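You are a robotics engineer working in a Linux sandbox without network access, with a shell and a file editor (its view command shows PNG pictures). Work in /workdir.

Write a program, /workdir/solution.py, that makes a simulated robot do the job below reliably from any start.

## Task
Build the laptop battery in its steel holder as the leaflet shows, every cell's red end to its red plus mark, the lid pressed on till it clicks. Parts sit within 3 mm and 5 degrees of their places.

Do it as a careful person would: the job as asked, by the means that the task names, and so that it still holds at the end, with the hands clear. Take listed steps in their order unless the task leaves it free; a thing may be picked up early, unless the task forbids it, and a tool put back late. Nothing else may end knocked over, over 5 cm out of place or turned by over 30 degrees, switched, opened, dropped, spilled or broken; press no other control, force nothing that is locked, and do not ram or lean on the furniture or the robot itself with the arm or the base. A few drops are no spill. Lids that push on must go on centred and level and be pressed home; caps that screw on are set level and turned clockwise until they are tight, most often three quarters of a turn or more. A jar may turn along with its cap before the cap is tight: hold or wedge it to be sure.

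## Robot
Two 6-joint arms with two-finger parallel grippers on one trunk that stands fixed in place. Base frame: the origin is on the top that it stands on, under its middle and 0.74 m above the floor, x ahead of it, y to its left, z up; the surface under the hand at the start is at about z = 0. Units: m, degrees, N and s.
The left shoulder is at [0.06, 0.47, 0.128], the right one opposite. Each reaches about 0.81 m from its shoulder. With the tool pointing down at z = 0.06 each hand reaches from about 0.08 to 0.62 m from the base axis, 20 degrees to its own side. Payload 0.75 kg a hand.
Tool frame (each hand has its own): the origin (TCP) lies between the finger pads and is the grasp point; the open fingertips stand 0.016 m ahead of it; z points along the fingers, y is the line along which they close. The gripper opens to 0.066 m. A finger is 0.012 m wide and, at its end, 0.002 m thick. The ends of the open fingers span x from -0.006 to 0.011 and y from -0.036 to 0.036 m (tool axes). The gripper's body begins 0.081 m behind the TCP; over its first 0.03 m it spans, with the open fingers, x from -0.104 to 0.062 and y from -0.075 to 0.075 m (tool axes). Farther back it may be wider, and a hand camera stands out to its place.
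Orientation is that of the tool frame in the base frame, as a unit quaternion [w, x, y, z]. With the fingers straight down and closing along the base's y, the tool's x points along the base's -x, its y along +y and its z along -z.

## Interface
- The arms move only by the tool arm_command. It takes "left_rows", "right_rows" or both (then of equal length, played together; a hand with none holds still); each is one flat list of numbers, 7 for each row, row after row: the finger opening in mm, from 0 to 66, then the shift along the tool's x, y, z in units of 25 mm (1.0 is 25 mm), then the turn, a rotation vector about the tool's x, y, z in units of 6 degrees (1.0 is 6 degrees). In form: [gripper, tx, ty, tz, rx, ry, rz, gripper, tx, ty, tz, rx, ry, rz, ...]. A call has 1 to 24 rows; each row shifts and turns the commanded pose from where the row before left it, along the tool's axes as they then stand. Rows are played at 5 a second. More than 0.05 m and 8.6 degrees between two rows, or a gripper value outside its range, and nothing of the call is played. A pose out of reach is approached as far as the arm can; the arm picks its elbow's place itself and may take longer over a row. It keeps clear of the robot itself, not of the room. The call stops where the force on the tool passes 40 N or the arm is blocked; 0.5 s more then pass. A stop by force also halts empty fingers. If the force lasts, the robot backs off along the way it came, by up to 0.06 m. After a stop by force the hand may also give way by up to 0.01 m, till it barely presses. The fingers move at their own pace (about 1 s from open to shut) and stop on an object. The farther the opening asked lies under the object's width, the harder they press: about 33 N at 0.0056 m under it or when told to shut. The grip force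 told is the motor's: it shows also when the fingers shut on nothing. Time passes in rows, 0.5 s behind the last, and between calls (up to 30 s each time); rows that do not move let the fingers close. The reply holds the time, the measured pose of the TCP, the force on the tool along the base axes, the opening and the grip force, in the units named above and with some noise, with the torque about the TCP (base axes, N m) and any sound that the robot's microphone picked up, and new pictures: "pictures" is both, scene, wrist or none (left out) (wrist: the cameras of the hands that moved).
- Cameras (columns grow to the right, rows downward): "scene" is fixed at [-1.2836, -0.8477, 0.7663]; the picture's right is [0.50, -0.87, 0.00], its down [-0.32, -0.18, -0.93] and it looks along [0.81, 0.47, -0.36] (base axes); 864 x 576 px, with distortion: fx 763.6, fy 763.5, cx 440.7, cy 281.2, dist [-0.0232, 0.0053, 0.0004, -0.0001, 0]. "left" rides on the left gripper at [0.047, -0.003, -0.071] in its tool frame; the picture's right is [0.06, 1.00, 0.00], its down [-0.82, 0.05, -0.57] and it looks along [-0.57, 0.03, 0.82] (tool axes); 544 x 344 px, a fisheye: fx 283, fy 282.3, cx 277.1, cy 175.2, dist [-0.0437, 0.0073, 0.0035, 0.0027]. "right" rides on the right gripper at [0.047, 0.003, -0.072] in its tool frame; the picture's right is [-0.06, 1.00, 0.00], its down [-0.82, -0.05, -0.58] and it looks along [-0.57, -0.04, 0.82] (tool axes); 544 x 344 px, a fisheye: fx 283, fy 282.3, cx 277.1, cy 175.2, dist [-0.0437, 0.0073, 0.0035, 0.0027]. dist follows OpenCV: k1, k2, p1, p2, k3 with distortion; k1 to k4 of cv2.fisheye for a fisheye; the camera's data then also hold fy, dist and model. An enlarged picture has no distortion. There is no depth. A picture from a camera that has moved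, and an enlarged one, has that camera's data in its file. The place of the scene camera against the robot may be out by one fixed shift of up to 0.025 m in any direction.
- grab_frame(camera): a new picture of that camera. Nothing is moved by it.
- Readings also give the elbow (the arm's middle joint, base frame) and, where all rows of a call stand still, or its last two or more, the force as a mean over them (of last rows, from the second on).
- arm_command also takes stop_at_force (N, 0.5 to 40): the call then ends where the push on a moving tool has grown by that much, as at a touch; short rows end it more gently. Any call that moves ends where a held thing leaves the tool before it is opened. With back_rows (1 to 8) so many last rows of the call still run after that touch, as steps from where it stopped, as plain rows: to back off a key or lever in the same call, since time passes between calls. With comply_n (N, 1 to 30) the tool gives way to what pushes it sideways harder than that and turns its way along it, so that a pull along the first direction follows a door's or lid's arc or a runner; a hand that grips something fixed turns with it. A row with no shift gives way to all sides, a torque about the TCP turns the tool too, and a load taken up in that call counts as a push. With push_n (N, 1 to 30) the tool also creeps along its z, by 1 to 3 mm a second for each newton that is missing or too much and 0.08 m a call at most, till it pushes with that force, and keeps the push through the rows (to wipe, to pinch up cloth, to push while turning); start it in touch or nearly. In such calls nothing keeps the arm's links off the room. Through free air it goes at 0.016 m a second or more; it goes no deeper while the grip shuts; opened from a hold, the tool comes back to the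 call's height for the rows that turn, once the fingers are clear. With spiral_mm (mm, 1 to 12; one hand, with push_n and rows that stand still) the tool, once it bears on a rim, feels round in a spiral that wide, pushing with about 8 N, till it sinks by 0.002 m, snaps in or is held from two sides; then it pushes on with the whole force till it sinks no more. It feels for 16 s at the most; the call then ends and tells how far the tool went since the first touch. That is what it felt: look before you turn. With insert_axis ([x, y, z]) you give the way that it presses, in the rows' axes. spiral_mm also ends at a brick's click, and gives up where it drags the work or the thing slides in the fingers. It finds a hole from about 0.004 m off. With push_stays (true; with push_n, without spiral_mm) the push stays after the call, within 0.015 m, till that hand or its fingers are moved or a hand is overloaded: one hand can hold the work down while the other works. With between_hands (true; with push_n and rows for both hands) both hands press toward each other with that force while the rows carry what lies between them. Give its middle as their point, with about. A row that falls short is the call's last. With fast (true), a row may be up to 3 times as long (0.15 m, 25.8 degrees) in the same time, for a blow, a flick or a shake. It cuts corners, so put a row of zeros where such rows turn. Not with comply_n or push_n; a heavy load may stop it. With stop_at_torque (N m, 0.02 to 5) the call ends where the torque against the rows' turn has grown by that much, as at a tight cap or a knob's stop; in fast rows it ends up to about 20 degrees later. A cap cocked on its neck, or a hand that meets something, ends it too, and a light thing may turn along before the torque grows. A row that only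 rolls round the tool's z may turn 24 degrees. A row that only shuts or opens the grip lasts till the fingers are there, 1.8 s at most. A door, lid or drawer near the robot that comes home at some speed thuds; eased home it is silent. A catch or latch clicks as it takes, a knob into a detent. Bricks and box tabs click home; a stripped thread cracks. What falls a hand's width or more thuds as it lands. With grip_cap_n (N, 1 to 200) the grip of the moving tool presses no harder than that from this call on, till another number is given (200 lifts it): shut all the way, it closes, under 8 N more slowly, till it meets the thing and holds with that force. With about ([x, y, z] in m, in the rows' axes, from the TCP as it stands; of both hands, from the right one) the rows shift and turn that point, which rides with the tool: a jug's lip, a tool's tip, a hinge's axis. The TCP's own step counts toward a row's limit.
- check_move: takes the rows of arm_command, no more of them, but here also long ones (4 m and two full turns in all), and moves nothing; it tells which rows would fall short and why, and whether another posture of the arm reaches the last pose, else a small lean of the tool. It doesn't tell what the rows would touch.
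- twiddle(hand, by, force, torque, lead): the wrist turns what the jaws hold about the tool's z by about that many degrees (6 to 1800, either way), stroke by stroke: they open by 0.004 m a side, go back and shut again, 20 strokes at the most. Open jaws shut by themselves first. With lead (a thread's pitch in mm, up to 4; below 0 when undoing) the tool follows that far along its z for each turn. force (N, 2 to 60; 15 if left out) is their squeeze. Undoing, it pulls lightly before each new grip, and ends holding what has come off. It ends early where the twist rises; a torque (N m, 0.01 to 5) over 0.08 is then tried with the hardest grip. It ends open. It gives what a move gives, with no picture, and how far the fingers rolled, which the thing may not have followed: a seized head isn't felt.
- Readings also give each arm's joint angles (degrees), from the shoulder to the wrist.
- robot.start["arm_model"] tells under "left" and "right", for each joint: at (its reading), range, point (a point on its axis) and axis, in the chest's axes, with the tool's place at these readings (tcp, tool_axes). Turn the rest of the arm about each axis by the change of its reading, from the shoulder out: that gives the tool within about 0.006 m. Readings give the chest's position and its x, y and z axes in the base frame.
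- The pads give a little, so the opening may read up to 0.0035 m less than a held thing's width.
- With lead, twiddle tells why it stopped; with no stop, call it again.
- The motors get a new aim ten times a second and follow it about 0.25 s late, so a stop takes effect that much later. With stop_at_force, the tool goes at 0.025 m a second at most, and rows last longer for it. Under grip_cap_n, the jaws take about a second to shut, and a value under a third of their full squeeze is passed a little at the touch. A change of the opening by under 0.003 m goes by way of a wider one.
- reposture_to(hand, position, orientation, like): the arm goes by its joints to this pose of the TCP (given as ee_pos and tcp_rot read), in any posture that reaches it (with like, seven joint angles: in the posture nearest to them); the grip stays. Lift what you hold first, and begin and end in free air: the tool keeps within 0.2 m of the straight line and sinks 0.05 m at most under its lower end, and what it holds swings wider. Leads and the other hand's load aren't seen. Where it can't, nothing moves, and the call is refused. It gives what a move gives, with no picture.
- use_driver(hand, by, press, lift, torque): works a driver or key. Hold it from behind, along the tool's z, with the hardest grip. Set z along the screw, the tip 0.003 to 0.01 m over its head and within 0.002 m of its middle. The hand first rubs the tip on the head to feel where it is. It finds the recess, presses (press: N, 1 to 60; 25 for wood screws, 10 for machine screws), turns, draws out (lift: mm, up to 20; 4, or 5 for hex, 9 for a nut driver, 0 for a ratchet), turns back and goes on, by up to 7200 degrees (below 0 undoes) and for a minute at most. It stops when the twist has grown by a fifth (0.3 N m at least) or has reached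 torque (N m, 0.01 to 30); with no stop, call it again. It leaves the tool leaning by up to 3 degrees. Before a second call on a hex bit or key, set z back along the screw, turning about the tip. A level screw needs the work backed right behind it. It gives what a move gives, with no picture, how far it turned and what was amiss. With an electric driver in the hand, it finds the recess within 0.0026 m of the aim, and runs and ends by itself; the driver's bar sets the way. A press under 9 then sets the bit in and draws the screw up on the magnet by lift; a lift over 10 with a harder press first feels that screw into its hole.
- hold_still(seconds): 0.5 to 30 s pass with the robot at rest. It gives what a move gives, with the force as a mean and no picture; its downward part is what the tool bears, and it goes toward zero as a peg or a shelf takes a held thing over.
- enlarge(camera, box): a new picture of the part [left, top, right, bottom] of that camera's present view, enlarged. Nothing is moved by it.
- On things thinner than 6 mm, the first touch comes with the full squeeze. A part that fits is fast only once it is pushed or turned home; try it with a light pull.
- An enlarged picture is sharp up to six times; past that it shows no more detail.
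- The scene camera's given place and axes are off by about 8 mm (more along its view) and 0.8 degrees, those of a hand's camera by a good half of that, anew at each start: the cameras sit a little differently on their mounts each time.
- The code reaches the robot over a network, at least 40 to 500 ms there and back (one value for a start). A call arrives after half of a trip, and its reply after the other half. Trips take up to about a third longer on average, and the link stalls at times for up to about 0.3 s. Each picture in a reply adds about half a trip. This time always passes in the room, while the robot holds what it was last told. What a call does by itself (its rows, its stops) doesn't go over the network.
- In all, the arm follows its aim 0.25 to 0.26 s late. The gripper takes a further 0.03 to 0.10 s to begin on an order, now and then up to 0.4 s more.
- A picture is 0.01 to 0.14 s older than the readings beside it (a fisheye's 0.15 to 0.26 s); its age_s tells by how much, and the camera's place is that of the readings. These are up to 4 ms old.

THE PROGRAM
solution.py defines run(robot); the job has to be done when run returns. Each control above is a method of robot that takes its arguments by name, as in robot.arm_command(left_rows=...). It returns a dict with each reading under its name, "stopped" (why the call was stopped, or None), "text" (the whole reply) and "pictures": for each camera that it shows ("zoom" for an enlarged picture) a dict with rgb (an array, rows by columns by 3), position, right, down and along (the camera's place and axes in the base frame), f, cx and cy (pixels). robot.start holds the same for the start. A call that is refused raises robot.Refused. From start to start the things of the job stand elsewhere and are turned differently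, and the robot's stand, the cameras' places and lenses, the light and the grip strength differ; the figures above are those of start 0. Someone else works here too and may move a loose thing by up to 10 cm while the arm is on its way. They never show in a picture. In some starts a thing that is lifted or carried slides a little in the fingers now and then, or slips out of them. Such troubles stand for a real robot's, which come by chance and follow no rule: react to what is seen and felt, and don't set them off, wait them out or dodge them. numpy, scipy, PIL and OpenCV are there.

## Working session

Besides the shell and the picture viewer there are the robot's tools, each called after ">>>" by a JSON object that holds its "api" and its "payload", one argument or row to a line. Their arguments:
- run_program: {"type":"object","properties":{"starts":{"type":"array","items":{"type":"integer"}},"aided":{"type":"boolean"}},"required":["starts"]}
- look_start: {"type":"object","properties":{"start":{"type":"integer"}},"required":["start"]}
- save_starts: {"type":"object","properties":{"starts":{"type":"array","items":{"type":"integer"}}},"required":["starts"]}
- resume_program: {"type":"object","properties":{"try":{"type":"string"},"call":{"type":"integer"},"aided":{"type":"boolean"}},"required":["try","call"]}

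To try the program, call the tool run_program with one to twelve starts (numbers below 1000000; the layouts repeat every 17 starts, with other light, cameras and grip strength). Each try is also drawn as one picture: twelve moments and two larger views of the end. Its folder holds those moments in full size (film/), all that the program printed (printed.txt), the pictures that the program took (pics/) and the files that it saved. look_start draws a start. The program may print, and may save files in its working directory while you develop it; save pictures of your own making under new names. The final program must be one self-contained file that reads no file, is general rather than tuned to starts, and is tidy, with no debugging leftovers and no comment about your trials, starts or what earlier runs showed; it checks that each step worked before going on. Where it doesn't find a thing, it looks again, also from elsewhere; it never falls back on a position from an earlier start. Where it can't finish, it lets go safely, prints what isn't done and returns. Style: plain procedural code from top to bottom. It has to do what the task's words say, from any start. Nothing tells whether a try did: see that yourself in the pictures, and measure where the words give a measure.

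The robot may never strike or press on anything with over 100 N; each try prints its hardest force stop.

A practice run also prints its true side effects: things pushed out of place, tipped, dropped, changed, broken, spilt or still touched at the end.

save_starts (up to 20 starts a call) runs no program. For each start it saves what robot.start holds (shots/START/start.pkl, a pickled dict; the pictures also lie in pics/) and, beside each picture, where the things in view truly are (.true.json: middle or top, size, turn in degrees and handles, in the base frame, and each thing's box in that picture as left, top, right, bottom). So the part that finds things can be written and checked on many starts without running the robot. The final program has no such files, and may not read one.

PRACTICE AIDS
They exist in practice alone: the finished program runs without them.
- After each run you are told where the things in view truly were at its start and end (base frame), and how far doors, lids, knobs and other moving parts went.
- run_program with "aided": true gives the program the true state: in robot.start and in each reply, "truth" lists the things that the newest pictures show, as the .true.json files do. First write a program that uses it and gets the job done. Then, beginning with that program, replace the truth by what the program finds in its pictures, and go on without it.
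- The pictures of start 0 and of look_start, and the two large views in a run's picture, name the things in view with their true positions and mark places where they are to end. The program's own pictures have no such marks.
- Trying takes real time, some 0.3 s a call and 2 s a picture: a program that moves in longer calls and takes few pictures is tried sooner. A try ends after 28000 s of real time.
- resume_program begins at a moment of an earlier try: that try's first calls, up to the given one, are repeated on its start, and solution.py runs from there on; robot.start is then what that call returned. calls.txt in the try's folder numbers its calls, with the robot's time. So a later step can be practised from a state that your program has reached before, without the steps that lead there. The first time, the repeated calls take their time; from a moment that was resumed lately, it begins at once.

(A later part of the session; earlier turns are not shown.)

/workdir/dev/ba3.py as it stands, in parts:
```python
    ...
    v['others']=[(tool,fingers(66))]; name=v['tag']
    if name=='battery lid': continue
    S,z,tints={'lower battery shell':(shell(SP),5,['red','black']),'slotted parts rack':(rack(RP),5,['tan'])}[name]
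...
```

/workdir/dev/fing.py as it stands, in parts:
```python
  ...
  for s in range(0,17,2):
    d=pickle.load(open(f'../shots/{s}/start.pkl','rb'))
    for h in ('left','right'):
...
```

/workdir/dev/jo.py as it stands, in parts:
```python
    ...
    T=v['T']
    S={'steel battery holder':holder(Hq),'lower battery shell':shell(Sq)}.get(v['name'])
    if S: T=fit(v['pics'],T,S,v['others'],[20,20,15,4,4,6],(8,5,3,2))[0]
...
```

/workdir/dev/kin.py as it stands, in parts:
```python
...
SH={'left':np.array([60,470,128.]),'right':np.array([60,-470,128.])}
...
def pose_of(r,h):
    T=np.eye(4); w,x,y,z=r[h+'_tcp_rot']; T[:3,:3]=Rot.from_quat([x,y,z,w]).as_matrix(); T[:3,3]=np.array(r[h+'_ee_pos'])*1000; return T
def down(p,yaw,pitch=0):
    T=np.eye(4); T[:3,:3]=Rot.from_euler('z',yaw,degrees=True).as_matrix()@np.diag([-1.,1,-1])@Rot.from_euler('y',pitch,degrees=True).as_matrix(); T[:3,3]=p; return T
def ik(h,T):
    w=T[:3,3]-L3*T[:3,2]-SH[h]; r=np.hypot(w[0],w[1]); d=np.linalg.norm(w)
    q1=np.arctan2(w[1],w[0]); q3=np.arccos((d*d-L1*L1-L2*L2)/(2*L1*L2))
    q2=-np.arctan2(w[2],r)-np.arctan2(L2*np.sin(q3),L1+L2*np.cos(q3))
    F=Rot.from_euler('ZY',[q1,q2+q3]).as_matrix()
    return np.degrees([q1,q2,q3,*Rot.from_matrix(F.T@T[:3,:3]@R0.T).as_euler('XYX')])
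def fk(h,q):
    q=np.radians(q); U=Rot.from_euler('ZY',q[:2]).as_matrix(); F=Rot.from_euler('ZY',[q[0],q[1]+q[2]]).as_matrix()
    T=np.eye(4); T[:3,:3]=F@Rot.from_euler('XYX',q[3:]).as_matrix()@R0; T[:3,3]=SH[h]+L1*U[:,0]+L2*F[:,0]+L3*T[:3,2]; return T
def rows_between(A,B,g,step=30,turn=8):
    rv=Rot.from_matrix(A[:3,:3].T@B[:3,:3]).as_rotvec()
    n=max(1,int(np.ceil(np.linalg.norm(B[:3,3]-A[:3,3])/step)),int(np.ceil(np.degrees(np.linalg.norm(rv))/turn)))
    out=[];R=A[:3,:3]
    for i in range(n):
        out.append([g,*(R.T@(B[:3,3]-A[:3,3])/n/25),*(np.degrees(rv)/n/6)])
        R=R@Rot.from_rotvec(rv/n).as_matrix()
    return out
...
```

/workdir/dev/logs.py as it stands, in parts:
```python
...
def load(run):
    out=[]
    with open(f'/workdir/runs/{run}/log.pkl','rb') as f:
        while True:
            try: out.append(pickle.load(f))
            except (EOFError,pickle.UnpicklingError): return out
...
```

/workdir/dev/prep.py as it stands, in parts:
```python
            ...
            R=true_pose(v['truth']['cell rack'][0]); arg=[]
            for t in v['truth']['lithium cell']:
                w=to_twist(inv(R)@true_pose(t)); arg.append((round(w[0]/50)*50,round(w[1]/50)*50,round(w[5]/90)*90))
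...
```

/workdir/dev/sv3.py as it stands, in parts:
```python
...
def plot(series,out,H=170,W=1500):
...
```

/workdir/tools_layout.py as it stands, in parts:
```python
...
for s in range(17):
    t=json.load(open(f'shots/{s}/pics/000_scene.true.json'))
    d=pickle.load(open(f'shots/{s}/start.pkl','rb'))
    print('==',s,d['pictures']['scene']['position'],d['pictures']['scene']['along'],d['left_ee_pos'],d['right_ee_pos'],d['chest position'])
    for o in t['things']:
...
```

View /workdir/pics/m1.png

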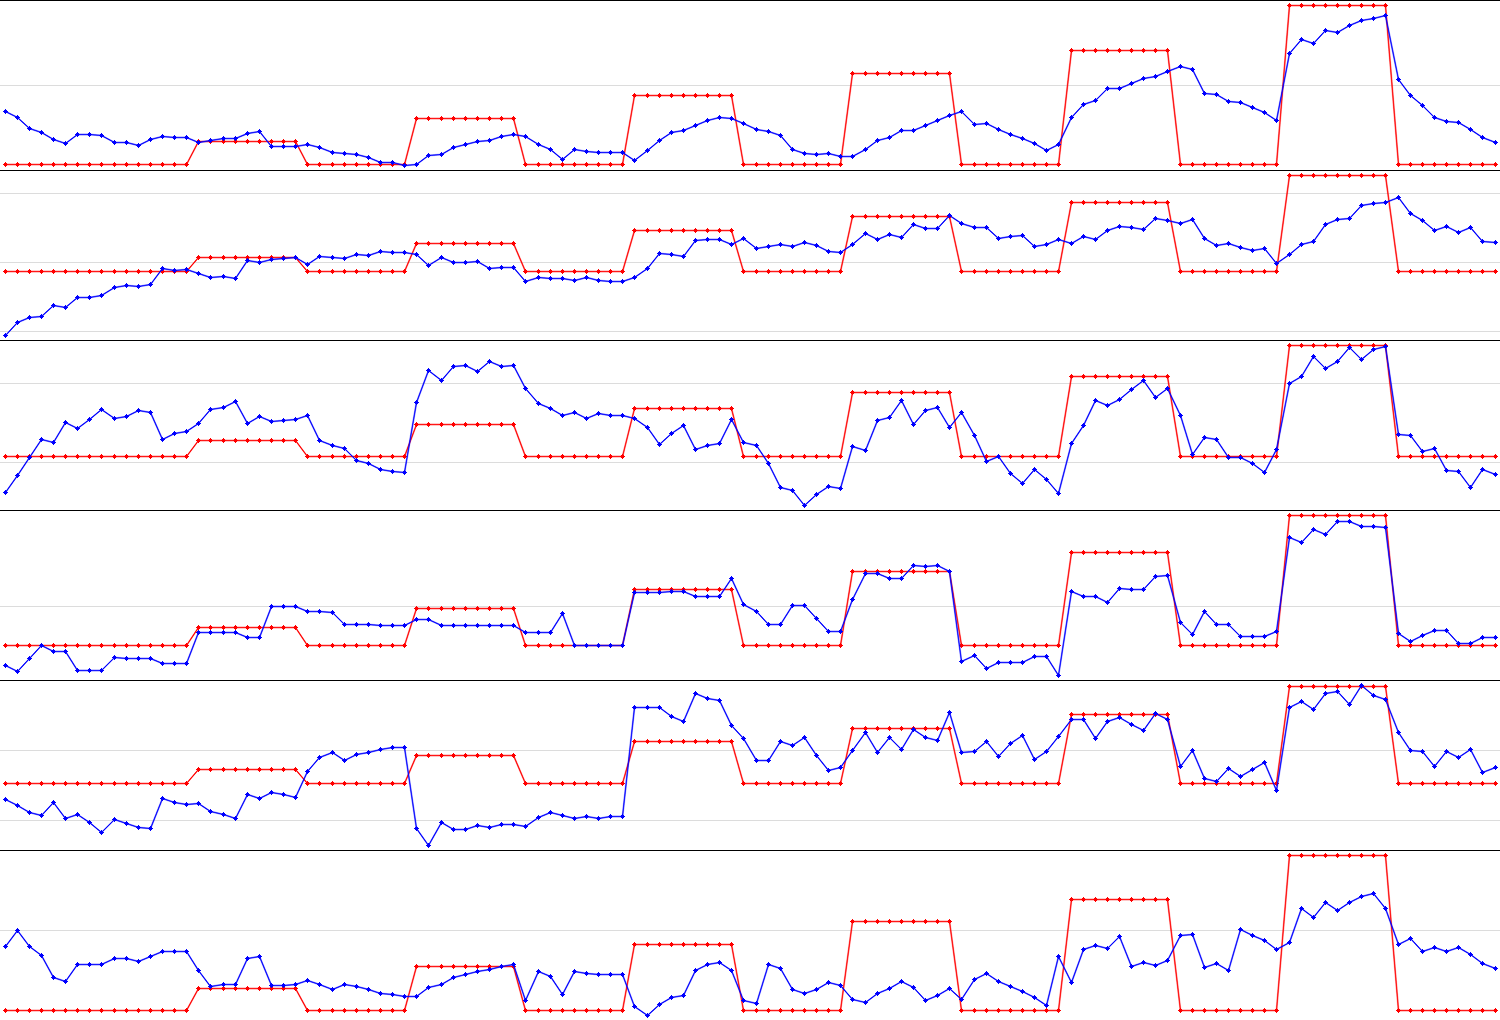

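```bash
cd /workdir/dev && python3 -c "
from sv3 import *
L=pickle.load(open('../runs/011_start0/servo.pkl','rb'))[2:]
T0=fk('right',L[0][1])
def tw(q): T=fk('right',q); return np.r_[T[:3,3]-T0[:3,3],Rot.from_matrix(T[:3,:3]@T0[:3,:3].T).as_rotvec(degrees=True)]
A=np.array([tw(l[1]) for l in L]);Q=np.array([tw(l[2]) for l in L]); A-=(A-Q)[16:].mean(0)
plot([(A[:,j],Q[:,j]) for j in range(6)],'m1.png')
L=load('010_start0'); r=L[50][2]; print(r['right_ee_pos'],r['right_tcp_rot'],r['right_joint angles'])
E=np.array([ik('right',pose_of(r,'right'))-np.delete(r['right_joint angles'],2) for n,k,r in L[5:] if n=='arm_command']); print(E.mean(0),E.std(0))
p=[r for n,k,r in L if n=='arm_command' and r['pictures']][0]['pictures']['right']; print({k:v for k,v in p.items() if k!='rgb'})
"
```

```text
[0.152, 0.0257, 0.0592] [-0.006, 0.8, -0.6, 0.0] [79.6, 33.4, 0.0, 73.4, -0.3, 72.7, -26.7]
[ -0.   -78.81 -11.17   0.02  -0.06   0.04] [0.03 0.04 0.07 0.05 0.08 0.06]
{'position': array([ 0.16, -0.03,  0.13]), 'right': array([-0.97, -0.23,  0.  ]), 'down': array([-0.19,  0.8 ,  0.57]), 'along': array([-0.13,  0.55, -0.82]), 'f': 283.0, 'cx': 277.1, 'cy': 175.2, 'fy': 282.3, 'dist': array([-0.04,  0.01,  0.  ,  0.  ]), 'model': 'fisheye', 'age_s': 0.198}
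```

View /workdir/pics/m1.png

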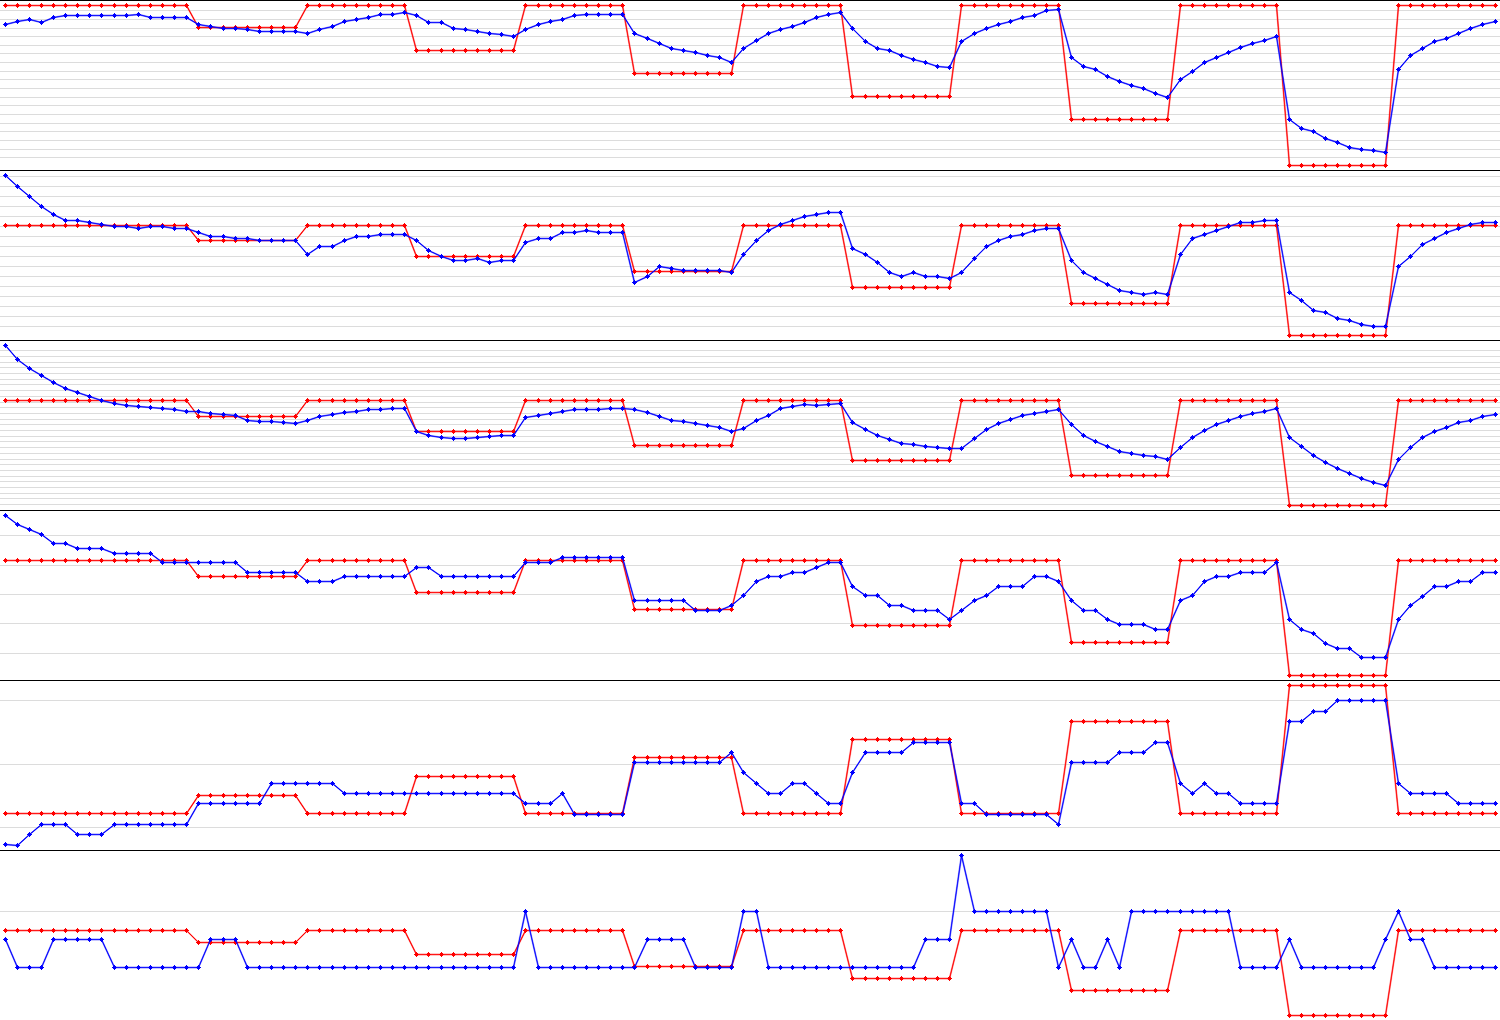

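```bash
cd /workdir && df -h . | tail -1 && python3 - <<'E'
import json,pickle,numpy as np
P=[]
for s in range(17):
    T=json.load(open(f'shots/{s}/pics/000_scene.true.json'))['things']
    m=pickle.load(open(f'shots/{s}/start.pkl','rb')); print(m['chest position'],m['arm_model']['left']['point'][1],len(T),end='; ')
    for t in T:
        c=[round(1000*v) for v in t['centre']]; h='left' if c[1]>0 else 'right'; nat=-90 if h=='left' else 90; y=t['yaw']
        near=y if np.cos(np.radians(y-nat))>0 else y+180
        if t['name']=='lithium cell': P+=[(s,'cell',h,c[0],c[1],27,y),(s,'cell',h,c[0],c[1],27,y+180)]
        if t['name']=='contact plate': P+=[(s,'plate',h,c[0],c[1],32,y+90)]
        if t['name'] in('protection board','battery lid','lower battery shell'): P+=[(s,t['name'][-5:],h,c[0],c[1],19,near)]
open('solution.py','w').write(open('dev/kin.py').read()+'P='+repr(P)+'\n')
E
cat >> solution.py <<'E'
def tw(A,B): return np.r_[B[:3,3]-A[:3,3],Rot.from_matrix(B[:3,:3]@A[:3,:3].T).as_rotvec(degrees=True)]
def add(A,t):
    B=A.copy(); B[:3,3]+=t[:3]; B[:3,:3]=Rot.from_rotvec(t[3:],degrees=True).as_matrix()@A[:3,:3]; return B
def run(robot):
    r=robot.start; C={h:pose_of(r,h) for h in SH}; LOG=[]
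    def go(h,B,still=0):
        nonlocal r
        rows=rows_between(C[h],B,40)+[[40,0,0,0,0,0,0]]*still
        for i in range(0,len(rows),24): r=robot.arm_command(**{h+'_rows':[float(v) for w in rows[i:i+24] for v in w]})
        C[h]=B
    go('right',down([250,-300,100],0)); go('left',down([250,300,100],0)); out=[]
    for s,n,h,x,y,z,yaw in P:
        if np.hypot(x-60,abs(y)-470)>215 and np.hypot(x,y)>200: continue
        nat=-90 if h=='left' else 90; yaw=nat+(yaw-nat+180)%360-180
        A=down([140,np.sign(y)*260,90],nat); B=down([140,np.sign(y)*260,90],yaw)
        rows=rows_between(C[h],A,40,999,60)+rows_between(A,B,40,999,60)+rows_between(B,down([x,y,z+50],yaw),40,999,60)+rows_between(down([x,y,z+50],yaw),down([x,y,z],yaw),40,999,60)
        t=robot.check_move(**{h+'_rows':[float(v) for w in rows for v in w]}); out.append((s,n,x,y,yaw,len(rows),t))
    pickle.dump(out,open('chk.pkl','wb'))
    h='right'; c=np.array([150,0,60.]); go(h,down([150,0,150],90)); rng=np.random.default_rng(0)
    for k in range(12):
        G=down(c+rng.normal(0,2,3),90+rng.normal(0,.7))
        if k%3==0: go(h,add(G,np.r_[0,-30,40,0,0,0.])); go(h,G)
        if k%3==2: G=add(G0,np.r_[0,0,-3,0,0,0.])
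        G0=G
        for i in range(6):
            e=tw(pose_of(r,h),G)
            go(h,add(G,np.clip(e,-np.r_[1.2,1.2,2,.2,.2,.2],np.r_[1.2,1.2,2,.2,.2,.2])),1); A=pose_of(r,h)
            r=robot.hold_still(seconds=3); B=pose_of(r,h)
            C[h]=add(C[h],.5*tw(C[h],add(B,4*tw(A,B))))
            LOG.append((k,i,e,tw(A,G),tw(B,G)))
    pickle.dump(LOG,open('servo.pkl','wb'))
E
```

```text
/dev/vda        252G  2.2G   79G   3% /
[-0.0001, 0.0001, 0.128] [0.06, 0.47, 0.0] 15; [-0.0, -0.0001, 0.1283] [0.06, 0.47, 0.0] 14; [0.0001, 0.0001, 0.1279] [0.06, 0.47, 0.0] 15; [-0.0, 0.0001, 0.1279] [0.06, 0.47, 0.0] 15; [0.0, 0.0001, 0.1279] [0.06, 0.47, 0.0] 15; [-0.0001, -0.0001, 0.1279] [0.06, 0.47, 0.0] 14; [-0.0, -0.0001, 0.128] [0.06, 0.47, 0.0] 14; [0.0001, 0.0, 0.1282] [0.06, 0.47, 0.0] 15; [-0.0, -0.0, 0.1279] [0.06, 0.47, 0.0] 15; [-0.0002, 0.0002, 0.128] [0.06, 0.47, 0.0] 13; [0.0, -0.0001, 0.1281] [0.06, 0.47, 0.0] 15; [-0.0001, 0.0001, 0.128] [0.06, 0.47, 0.0] 14; [-0.0, 0.0, 0.128] [0.06, 0.47, 0.0] 15; [-0.0001, -0.0001, 0.128] [0.06, 0.47, 0.0] 15; [-0.0001, -0.0, 0.1281] [0.06, 0.47, 0.0] 15; [-0.0, 0.0002, 0.1278] [0.06, 0.47, 0.0] 15; [-0.0002, 0.0001, 0.128] [0.06, 0.47, 0.0] 15; 
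```

>>> {"api": "run_program", "payload": {
  "starts": [0],
  "aided": true
}}

```text
start 0: the program ran to its end; ended at 355 s after 292 calls; force stops 0; side effects: none; picture: runs/012_start0/film.png
truly, at the start (base frame, m): steel battery holder middle [0.151, 0.02, 0.009], turned -74.0 degrees; lower battery shell middle [-0.009, -0.273, 0.006], turned -90.0 degrees; contact plate middle [0.189, -0.157, 0.014], turned -95.0 degrees; contact plate middle [0.186, -0.197, 0.014], turned -95.0 degrees; protection board middle [0.181, -0.285, 0.013], turned -95.0 degrees; lithium cell middle [0.052, 0.328, 0.014], turned -8.0 degrees; lithium cell middle [0.045, 0.279, 0.014], turned 172.0 degrees; lithium cell middle [0.039, 0.229, 0.014], turned -8.0 degrees; lithium cell middle [0.151, 0.315, 0.014], turned -8.0 degrees; lithium cell middle [0.144, 0.265, 0.014], turned -8.0 degrees; lithium cell middle [0.138, 0.216, 0.014], turned 172.0 degrees; battery lid middle [0.076, -0.241, 0.007], turned -86.0 degrees; slotted parts rack middle [0.182, -0.245, 0.007], turned -95.0 degrees; leaflet middle [0.415, -0.091, 0.133], turned -102.0 degrees; cell rack middle [0.095, 0.272, 0.004], turned -98.0 degrees
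truly, at the end (base frame, m): steel battery holder middle [0.151, 0.02, 0.009], turned -74.0 degrees; lower battery shell middle [-0.009, -0.273, 0.006], turned -90.0 degrees; contact plate middle [0.189, -0.157, 0.014], turned -95.0 degrees; contact plate middle [0.186, -0.197, 0.014], turned -95.0 degrees; protection board middle [0.181, -0.285, 0.013], turned -95.0 degrees; lithium cell middle [0.052, 0.328, 0.014], turned -8.0 degrees; lithium cell middle [0.045, 0.279, 0.014], turned 172.0 degrees; lithium cell middle [0.039, 0.229, 0.014], turned -8.0 degrees; lithium cell middle [0.151, 0.315, 0.014], turned -8.0 degrees; lithium cell middle [0.144, 0.265, 0.014], turned -8.0 degrees; lithium cell middle [0.138, 0.216, 0.014], turned 172.0 degrees; battery lid middle [0.076, -0.241, 0.007], turned -86.0 degrees; cell rack middle [0.095, 0.272, 0.004], turned -98.0 degrees; slotted parts rack middle [0.182, -0.245, 0.007], turned -95.0 degrees; leaflet middle [0.415, -0.091, 0.133], turned -102.0 degrees
```

```bash
cd /workdir/dev && python3 -c "
from sv3 import *
out=pickle.load(open('../runs/012_start0/chk.pkl','rb')); print(len(out),{k:v for k,v in out[0][-1].items() if k!='truth'})
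for o in out:
    if 'short' in o[-1]['text']: print(o[:-1],o[-1]['text'][:200].replace('\n',' '))
for k,i,e,a,b in pickle.load(open('../runs/012_start0/servo.pkl','rb')):
    if i==0: print(k,e[[0,1,2,5]])
    if k<9: print('    ',a[[0,1,2,5]],b)
" | cut -c1-260
```

```text
137 {'stopped': None, 'text': 'every row is in reach', 'every row is in reach': '', 'pictures': {}}
(0, 'cell', 52, 328, -8.0, 6) left hand would fall short: row 5, 6 (row 5: the arm would meet the robot's body; short by 0.005 m and 0.0 degrees; no clear posture reaches the last pose from here; it does with the tool turned by [2
(0, 'cell', 52, 328, -188.0, 6) left hand would fall short: row 5, 6 (row 5: the arm would meet the robot's body; short by 0.003 m and 0.0 degrees; no clear posture reaches the last pose from here; it does with the tool turned by [3
(1, 'cell', 103, -343, 164.0, 6) right hand would fall short: row 5, 6 (row 5: the arm would meet the robot's body; short by 0.005 m and 0.0 degrees; no clear posture reaches the last pose from here; it does with the tool turned by [
(1, 'cell', 103, -343, -16.0, 6) right hand would fall short: row 5, 6 (row 5: the arm would meet the robot's body; short by 0.004 m and 0.0 degrees; no clear posture reaches the last pose from here; it does with the tool turned by [
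(2, 'cell', 91, 339, -6.0, 6) left hand would fall short: row 6 (row 6: the arm would meet the robot's body; short by 0.047 m and 0.0 degrees; no clear posture reaches the last pose from here; it does with the tool turned by [23.0
(2, 'cell', 91, 339, -186.0, 6) left hand would fall short: row 6 (row 6: the arm would meet the robot's body; short by 0.045 m and 0.0 degrees; no clear posture reaches the last pose from here; it does with the tool turned by [30.0
(3, 'cell', 85, 324, -7.0, 6) left hand would fall short: row 6 (row 6: the arm would meet the robot's body; short by 0.028 m and 0.0 degrees; no clear posture reaches the last pose from here; it does with the tool turned by [12.0
(3, 'cell', 85, 324, -187.0, 6) left hand would fall short: row 6 (row 6: the arm would meet the robot's body; short by 0.03 m and 0.0 degrees; no clear posture reaches the last pose from here; it does with the tool turned by [15.0,
(4, 'cell', 105, 336, -21.0, 6) left hand would fall short: row 6 (row 6: the arm would meet the robot's body; short by 0.039 m and 0.0 degrees; no clear posture reaches the last pose from here; it does with the tool turned by [27.0
(4, 'cell', 105, 336, -201.0, 6) left hand would fall short: row 6 (row 6: the arm would meet the robot's body; short by 0.041 m and 0.0 degrees; no clear posture reaches the last pose from here; it does with the tool turned by [28.0
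(5, 'cell', 2, 343, 1.0, 6) left hand would fall short: row 5, 6 (row 5: the arm would meet the robot's body; short by 0.031 m and 0.0 degrees; no clear posture reaches the last pose from here)
(5, 'cell', 2, 343, -179.0, 6) left hand would fall short: row 5, 6 (row 5: the arm would meet the robot's body; short by 0.031 m and 0.0 degrees; no clear posture reaches the last pose from here)
(5, 'cell', 102, 345, 1.0, 6) left hand would fall short: row 6 (row 6: the arm would meet the robot's body; short by 0.05 m and 0.0 degrees; no clear posture reaches the last pose from here; it does with the tool turned by [30.0,
(5, 'cell', 102, 345, -179.0, 6) left hand would fall short: row 6 (row 6: the arm would meet the robot's body; short by 0.05 m and 0.0 degrees; no clear posture reaches the last pose from here; it does with the tool turned by [30.0,
(6, 'cell', 24, 341, -6.0, 6) left hand would fall short: row 5, 6 (row 5: the arm would meet the robot's body; short by 0.027 m and 0.0 degrees; no clear posture reaches the last pose from here)
(6, 'cell', 24, 341, -186.0, 6) left hand would fall short: row 5, 6 (row 5: the arm would meet the robot's body; short by 0.026 m and 0.0 degrees; no clear posture reaches the last pose from here)
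(6, 'cell', 124, 330, -6.0, 6) left hand would fall short: row 6 (row 6: the arm would meet the robot's body; short by 0.021 m and 0.0 degrees; no clear posture reaches the last pose from here; it does with the tool turned by [12.0
(6, 'cell', 124, 330, -186.0, 6) left hand would fall short: row 6 (row 6: the arm would meet the robot's body; short by 0.023 m and 0.0 degrees; no clear posture reaches the last pose from here; it does with the tool turned by [15.0
(8, 'cell', 52, 335, 5.0, 6) left hand would fall short: row 5, 6 (row 5: the arm would meet the robot's body; short by 0.011 m and 0.0 degrees; no clear posture reaches the last pose from here)
(8, 'cell', 52, 335, -175.0, 6) left hand would fall short: row 5, 6 (row 5: the arm would meet the robot's body; short by 0.011 m and 0.0 degrees; no clear posture reaches the last pose from here)
(8, 'cell', 151, 344, 5.0, 6) left hand would fall short: row 6 (row 6: the arm would meet the robot's body; short by 0.026 m and 0.0 degrees; no clear posture reaches the last pose from here; it does with the tool turned by [10.0
(8, 'cell', 151, 344, -175.0, 6) left hand would fall short: row 6 (row 6: the arm would meet the robot's body; short by 0.027 m and 0.0 degrees; no clear posture reaches the last pose from here; it does with the tool turned by [15.0
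(9, 'cell', 179, -374, 166.0, 6) right hand would fall short: row 6 (row 6: the arm would meet the robot's body; short by 0.034 m and 0.0 degrees; no clear posture reaches the last pose from here; it does with the tool turned by [-8.
(9, 'cell', 179, -374, -14.0, 6) right hand would fall short: row 6 (row 6: the arm would meet the robot's body; short by 0.038 m and 0.0 degrees; no clear posture reaches the last pose from here; it does with the tool turned by [-8.
(9, 'cell', 82, -350, 166.0, 6) right hand would fall short: row 5, 6 (row 5: the arm would meet the robot's body; short by 0.015 m and 0.0 degrees; no clear posture reaches the last pose from here)
(9, 'cell', 82, -350, -14.0, 6) right hand would fall short: row 5, 6 (row 5: the arm would meet the robot's body; short by 0.018 m and 0.0 degrees; no clear posture reaches the last pose from here)
(10, 'cell', 56, 313, -2.0, 6) left hand would fall short: row 6 (row 6: the arm would meet the robot's body; short by 0.014 m and 0.0 degrees; no clear posture reaches the last pose from here; it does with the tool turned by [11.0
(10, 'cell', 56, 313, -182.0, 6) left hand would fall short: row 6 (row 6: the arm would meet the robot's body; short by 0.013 m and 0.0 degrees; no clear posture reaches the last pose from here; it does with the tool turned by [15.0
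(11, 'cell', 37, 333, 3.0, 6) left hand would fall short: row 5, 6 (row 5: the arm would meet the robot's body; short by 0.011 m and 0.0 degrees; no clear posture reaches the last pose from here; it does with the tool turned by [3
(11, 'cell', 37, 333, -177.0, 6) left hand would fall short: row 5, 6 (row 5: the arm would meet the robot's body; short by 0.011 m and 0.0 degrees; no clear posture reaches the last pose from here; it does with the tool turned by [3
(11, 'cell', 137, 339, 3.0, 6) left hand would fall short: row 6 (row 6: the arm would meet the robot's body; short by 0.03 m and 0.0 degrees; no clear posture reaches the last pose from here; it does with the tool turned by [10.0,
(11, 'cell', 137, 339, -177.0, 6) left hand would fall short: row 6 (row 6: the arm would meet the robot's body; short by 0.03 m and 0.0 degrees; no clear posture reaches the last pose from here; it does with the tool turned by [15.0,
(13, 'cell', 63, 334, -6.0, 6) left hand would fall short: row 5, 6 (row 5: the arm would meet the robot's body; short by 0.009 m and 0.0 degrees; no clear posture reaches the last pose from here; it does with the tool turned by [2
(13, 'cell', 63, 334, -186.0, 6) left hand would fall short: row 5, 6 (row 5: the arm would meet the robot's body; short by 0.008 m and 0.0 degrees; no clear posture reaches the last pose from here; it does with the tool turned by [3
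(15, 'cell', 88, 320, 6.0, 6) left hand would fall short: row 6 (row 6: the arm would meet the robot's body; short by 0.018 m and 0.0 degrees; no clear posture reaches the last pose from here; it does with the tool turned by [-2.0
(15, 'cell', 88, 320, -174.0, 6) left hand would fall short: row 6 (row 6: the arm would meet the robot's body; short by 0.016 m and 0.0 degrees; no clear posture reaches the last pose from here; it does with the tool turned by [15.0
(16, 'cell', 78, 326, -13.0, 6) left hand would fall short: row 6 (row 6: the arm would meet the robot's body; short by 0.036 m and 0.0 degrees; no clear posture reaches the last pose from here; it does with the tool turned by [13.0
(16, 'cell', 78, 326, -193.0, 6) left hand would fall short: row 6 (row 6: the arm would meet the robot's body; short by 0.037 m and 0.0 degrees; no clear posture reaches the last pose from here; it does with the tool turned by [13.0
0 [-3.15  7.84  6.08  0.07]
     [-3.65  5.04  4.68  0.24] [-3.65  4.54  4.58  1.21  0.89  0.24]
     [-0.85  3.64  4.28 -0.01] [-0.85  3.14  3.98  0.81  0.16 -0.01]
     [0.55 1.54 3.38 0.24] [ 0.55  1.24  3.08  0.41 -0.24  0.24]
     [-0.55  1.44  2.18 -0.01] [-0.85  0.74  1.48  0.49  0.16 -0.01]
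     [ 2.05  0.04  1.28 -0.41] [ 1.95  0.44  0.98  0.32 -0.65 -0.57]
     [-0.15 -2.16  2.08  0.24] [-0.15 -1.96  1.98 -0.41 -0.08  0.24]
1 [-1.47 -0.98  3.31  0.83]
     [-1.07  1.62  3.41  0.5 ] [-0.77  1.62  2.91  0.24 -0.24  0.5 ]
     [-0.37  0.82  0.81  0.18] [-0.37  0.02  0.21  0.08 -0.08  0.01]
     [-0.47 -0.38  1.71  0.01] [-0.17 -0.08  1.71 -0.16 -0.    0.01]
     [0.23 0.82 1.51 0.01] [0.03 0.72 0.81 0.   0.   0.01]
     [0.03 0.62 0.71 0.01] [ 0.53  0.12  0.51 -0.08 -0.08  0.01]
     [0.43 0.02 0.41 0.01] [ 0.33 -0.08  0.01 -0.16 -0.    0.01]
2 [ 0.33 -0.08 -2.99  0.01]
     [ 0.03 -0.88 -2.89  0.01] [-0.17 -0.58 -2.49 -0.49  0.16  0.01]
     [-0.07  0.52 -2.49  0.01] [-0.17  0.32 -2.29 -0.16 -0.    0.01]
     [0.23 1.52 0.91 0.01] [ 0.13  1.12  0.71  0.57 -0.08  0.01]
     [0.43 0.02 0.71 0.01] [ 0.33 -0.08  0.71  0.16 -0.16  0.18]
     [-0.97 -0.48  1.21  0.01] [-0.87 -0.08  1.41  0.08  0.24  0.01]
     [-0.57  0.12  1.81 -0.23] [-0.47  0.32  1.61  0.08  0.08 -0.31]
3 [-2.65  3.16 -3.79 -0.35]
     [-0.75  0.96 -2.19  0.3 ] [-0.45  0.36 -2.39 -0.32 -0.16  0.3 ]
     [-1.45  0.36 -0.39  0.14] [-1.25  0.76  0.61  0.32 -0.    0.14]
     [-1.35 -2.24  1.01  0.14] [-0.95 -2.04  1.01 -0.57  0.08 -0.03]
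     [-0.75 -1.34  1.21  0.14] [-0.35 -0.94  1.21 -0.4   0.08  0.14]
     [-0.05  0.96  1.11  0.14] [ 0.45  0.96  0.51  0.08 -0.08 -0.03]
     [ 0.25  0.46  0.31 -0.19] [ 0.25 -0.44 -0.39 -0.16  0.   -0.11]
4 [ 3.81 -0.63  2.92  1.13]
     [ 2.01  2.57  1.22 -0.4 ] [ 1.71  2.17  0.72  0.57 -0.4  -0.4 ]
     [-0.29  0.17  0.62 -0.24] [-0.19  0.67  0.32  0.24  0.08 -0.08]
     [-0.69 -2.93  0.12 -0.08] [-0.69 -2.63  0.22 -0.65  0.16 -0.08]
     [ 0.41 -0.73  1.22  0.08] [ 0.41 -0.63  1.02 -0.24 -0.08  0.08]
     [-0.39  1.77  1.02 -0.08] [-0.49  1.37  0.22  0.32  0.16 -0.08]
     [-0.89 -2.13  0.42 -0.08] [-0.69 -1.83  0.62 -0.65  0.16 -0.08]
5 [-0.69 -1.83 -2.38 -0.08]
     [ 0.51 -0.13 -0.58  0.08] [ 0.61  0.07 -0.38 -0.24 -0.08  0.08]
     [ 0.51  0.97 -0.68  0.08] [ 0.41  0.67 -0.78 -0.08 -0.08  0.08]
     [ 0.31  0.57 -0.88  0.08] [ 0.11 -0.53 -0.78 -0.32 -0.    0.08]
     [ 0.41  1.37 -0.48 -0.4 ] [ 0.81  2.37 -0.38  0.49 -0.16 -0.24]
     [-0.19 -0.03 -0.08 -0.4 ] [-0.39 -0.83 -0.08 -0.32 -0.   -0.24]
     [ 0.11  0.67 -0.28 -0.24] [ 0.01  0.77 -0.08  0.24 -0.08 -0.24]
6 [-1.59  2.69 -0.99  0.  ]
     [-0.29  0.99 -0.19  0.  ] [-0.09  0.49 -0.19  0.16 -0.    0.  ]
     [-0.29 -0.21  0.01  0.  ] [-0.09 -0.21  0.31  0.    0.    0.  ]
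     [-0.09 -0.11  0.31  0.  ] [ 0.01  0.19  0.51  0.16 -0.   -0.16]
     [0.01 0.69 0.31 0.  ] [-0.19  0.39  0.01  0.16 -0.    0.  ]
     [-0.19  0.29  0.01  0.17] [-0.39 -0.01  0.11  0.16 -0.    0.17]
     [-0.39  0.19  0.11  0.17] [-0.29  0.29  0.11  0.16 -0.    0.17]
7 [-3.02  0.54 -0.42  0.66]
     [-2.42 -0.76 -0.72  0.26] [-2.02 -0.56 -0.42 -0.08 -0.08  0.26]
     [-1.92 -0.46  0.58  0.26] [-1.52 -0.16  0.78 -0.08 -0.08  0.18]
     [ 0.38  0.74  0.68 -0.07] [ 0.68  0.74  0.48  0.24 -0.24 -0.07]
     [ 0.58 -0.36  0.38 -0.15] [ 0.48 -0.66  0.08 -0.08 -0.08 -0.15]
     [ 0.48 -1.06  0.08 -0.15] [ 0.38 -0.76  0.28 -0.32  0.   -0.15]
     [-0.32  1.64  0.28 -0.15] [-0.32  1.34 -0.02  0.41  0.24 -0.15]
8 [-0.32  1.34 -3.02 -0.15]
     [-0.22 -2.56 -2.82  0.18] [-0.02 -2.26 -2.32 -0.73  0.24  0.18]
     [ 0.98 -1.06 -2.12 -0.23] [ 1.18 -0.66 -1.52 -0.32 -0.16 -0.31]
     [ 1.08  0.54 -0.22 -0.31] [ 0.78  0.44 -0.12  0.16 -0.32 -0.31]
     [ 0.28 -1.06 -0.22  0.26] [ 0.08 -0.86  0.08 -0.16 -0.16  0.34]
     [-0.92 -0.46  0.28  0.26] [-0.92 -0.06  0.58  0.    0.16  0.26]
     [ 0.08  0.44  0.68 -0.07] [ 0.08  0.44  0.78  0.08 -0.24 -0.07]
9 [-2.31  3.04 -2.43  0.07]
10 [-1.82  3.93  1.19 -0.59]
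11 [-0.22  0.43 -2.91 -0.1 ]
```

```bash
cd /workdir && cat dev/kin.py > solution.py && cat >> solution.py <<'E'
def tw(A,B): return np.r_[B[:3,3]-A[:3,3],Rot.from_matrix(B[:3,:3]@A[:3,:3].T).as_rotvec(degrees=True)]
def add(A,t):
    t=np.r_[t,0,0,0][:6]; B=A.copy(); B[:3,3]+=t[:3]; B[:3,:3]=Rot.from_rotvec(t[3:],degrees=True).as_matrix()@A[:3,:3]; return B
def swing(d): return np.r_[d[0],d[1],0,np.degrees(d[1]/200),-np.degrees(d[0]/200),0]
def run(robot):
    r=robot.start; C={h:pose_of(r,h) for h in SH}; LOG=[]
    c=[t for t in r['truth'] if 'holder' in t['name']][0]['centre']
    V=HOLD.index(c)
    def go(h,B,still=0,g=30):
        nonlocal r
        rows=rows_between(C[h],B,g)+[[g,0,0,0,0,0,0]]*still
        for i in range(0,len(rows),24): r=robot.arm_command(**{h+'_rows':[float(v) for w in rows[i:i+24] for v in w]})
        C[h]=B
    def wait(s):
        nonlocal r
        r=robot.hold_still(seconds=s)
    go('right',down([200,-330,230],0)); go('left',down([200,330,230],0)); out=[]
    if V==6:
        h='left'; go(h,down([140,240,90],0))
        for x,y,yaw in [(2,343,1),(102,345,1),(60,345,0),(105,336,-21),(82,350,14),(179,374,14)]:
            for pitch in (-45,-30,-15,0,15,30,45):
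                for roll in (0,8,16,24,32,40):
                    G=down([x,y,14],yaw); G[:3,:3]=Rot.from_euler('ZXY',[yaw,roll,pitch],degrees=True).as_matrix()@np.diag([-1.,1,-1]); G[:3,3]-=14*G[:3,2]
                    A=G.copy(); A[:3,3]=[140,240,90]
                    rows=rows_between(C[h],A,30,999,90)+rows_between(A,G,30,999,90)
                    t=robot.check_move(**{h+'_rows':[float(v) for w in rows for v in w]})['text']; out.append((x,y,pitch,roll,t))
                    if 'short' not in t: break
        pickle.dump(out,open('chk.pkl','wb')); return
    h='right'; c=np.array([150,0,60.]); go(h,down([150,-100,150],90)); rng=np.random.default_rng(0)
    for k in range(8):
        G=c+rng.normal(0,3,3); pos=lambda:pose_of(r,h)[:3,3]
        go(h,add(C[h],G+[rng.normal(0,30),-60,50]-pos())); go(h,add(C[h],G+[0,0,40]-pos())); go(h,add(C[h],G+[0,0,20*(V in(2,3))]-pos())); b=np.zeros(3)
        for i in range(10):
            e=G-pos()
            if V==0: go(h,add(C[h],.4*e)); wait(3)
            if V in(1,5):
                A=pos(); wait(3); B=pos(); e=G-B; b=np.clip(e,-1.2,1.2)*(V==1)
                go(h,add(C[h],.7*(e+b-4*(B-A))),2)
            if V==2: go(h,add(C[h],np.r_[.5*e[:2],-2]),1)
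            if V==3: go(h,add(C[h],swing(.6*e)+[0,0,-2,0,0,0]),1)
            if V==4: go(h,add(C[h],swing(.6*e)+[0,0,.5*e[2],0,0,0]),3)
            LOG.append(G-pos())
    pickle.dump((V,LOG),open('servo.pkl','wb'))
E
python3 -c "
import json
print('HOLD=',[[t for t in json.load(open(f'shots/{s}/pics/000_scene.true.json'))['things'] if 'holder' in t['name']][0]['centre'] for s in (0,2,3,5,7,10,9)])" >> solution.py
```

```text
(no output)
```

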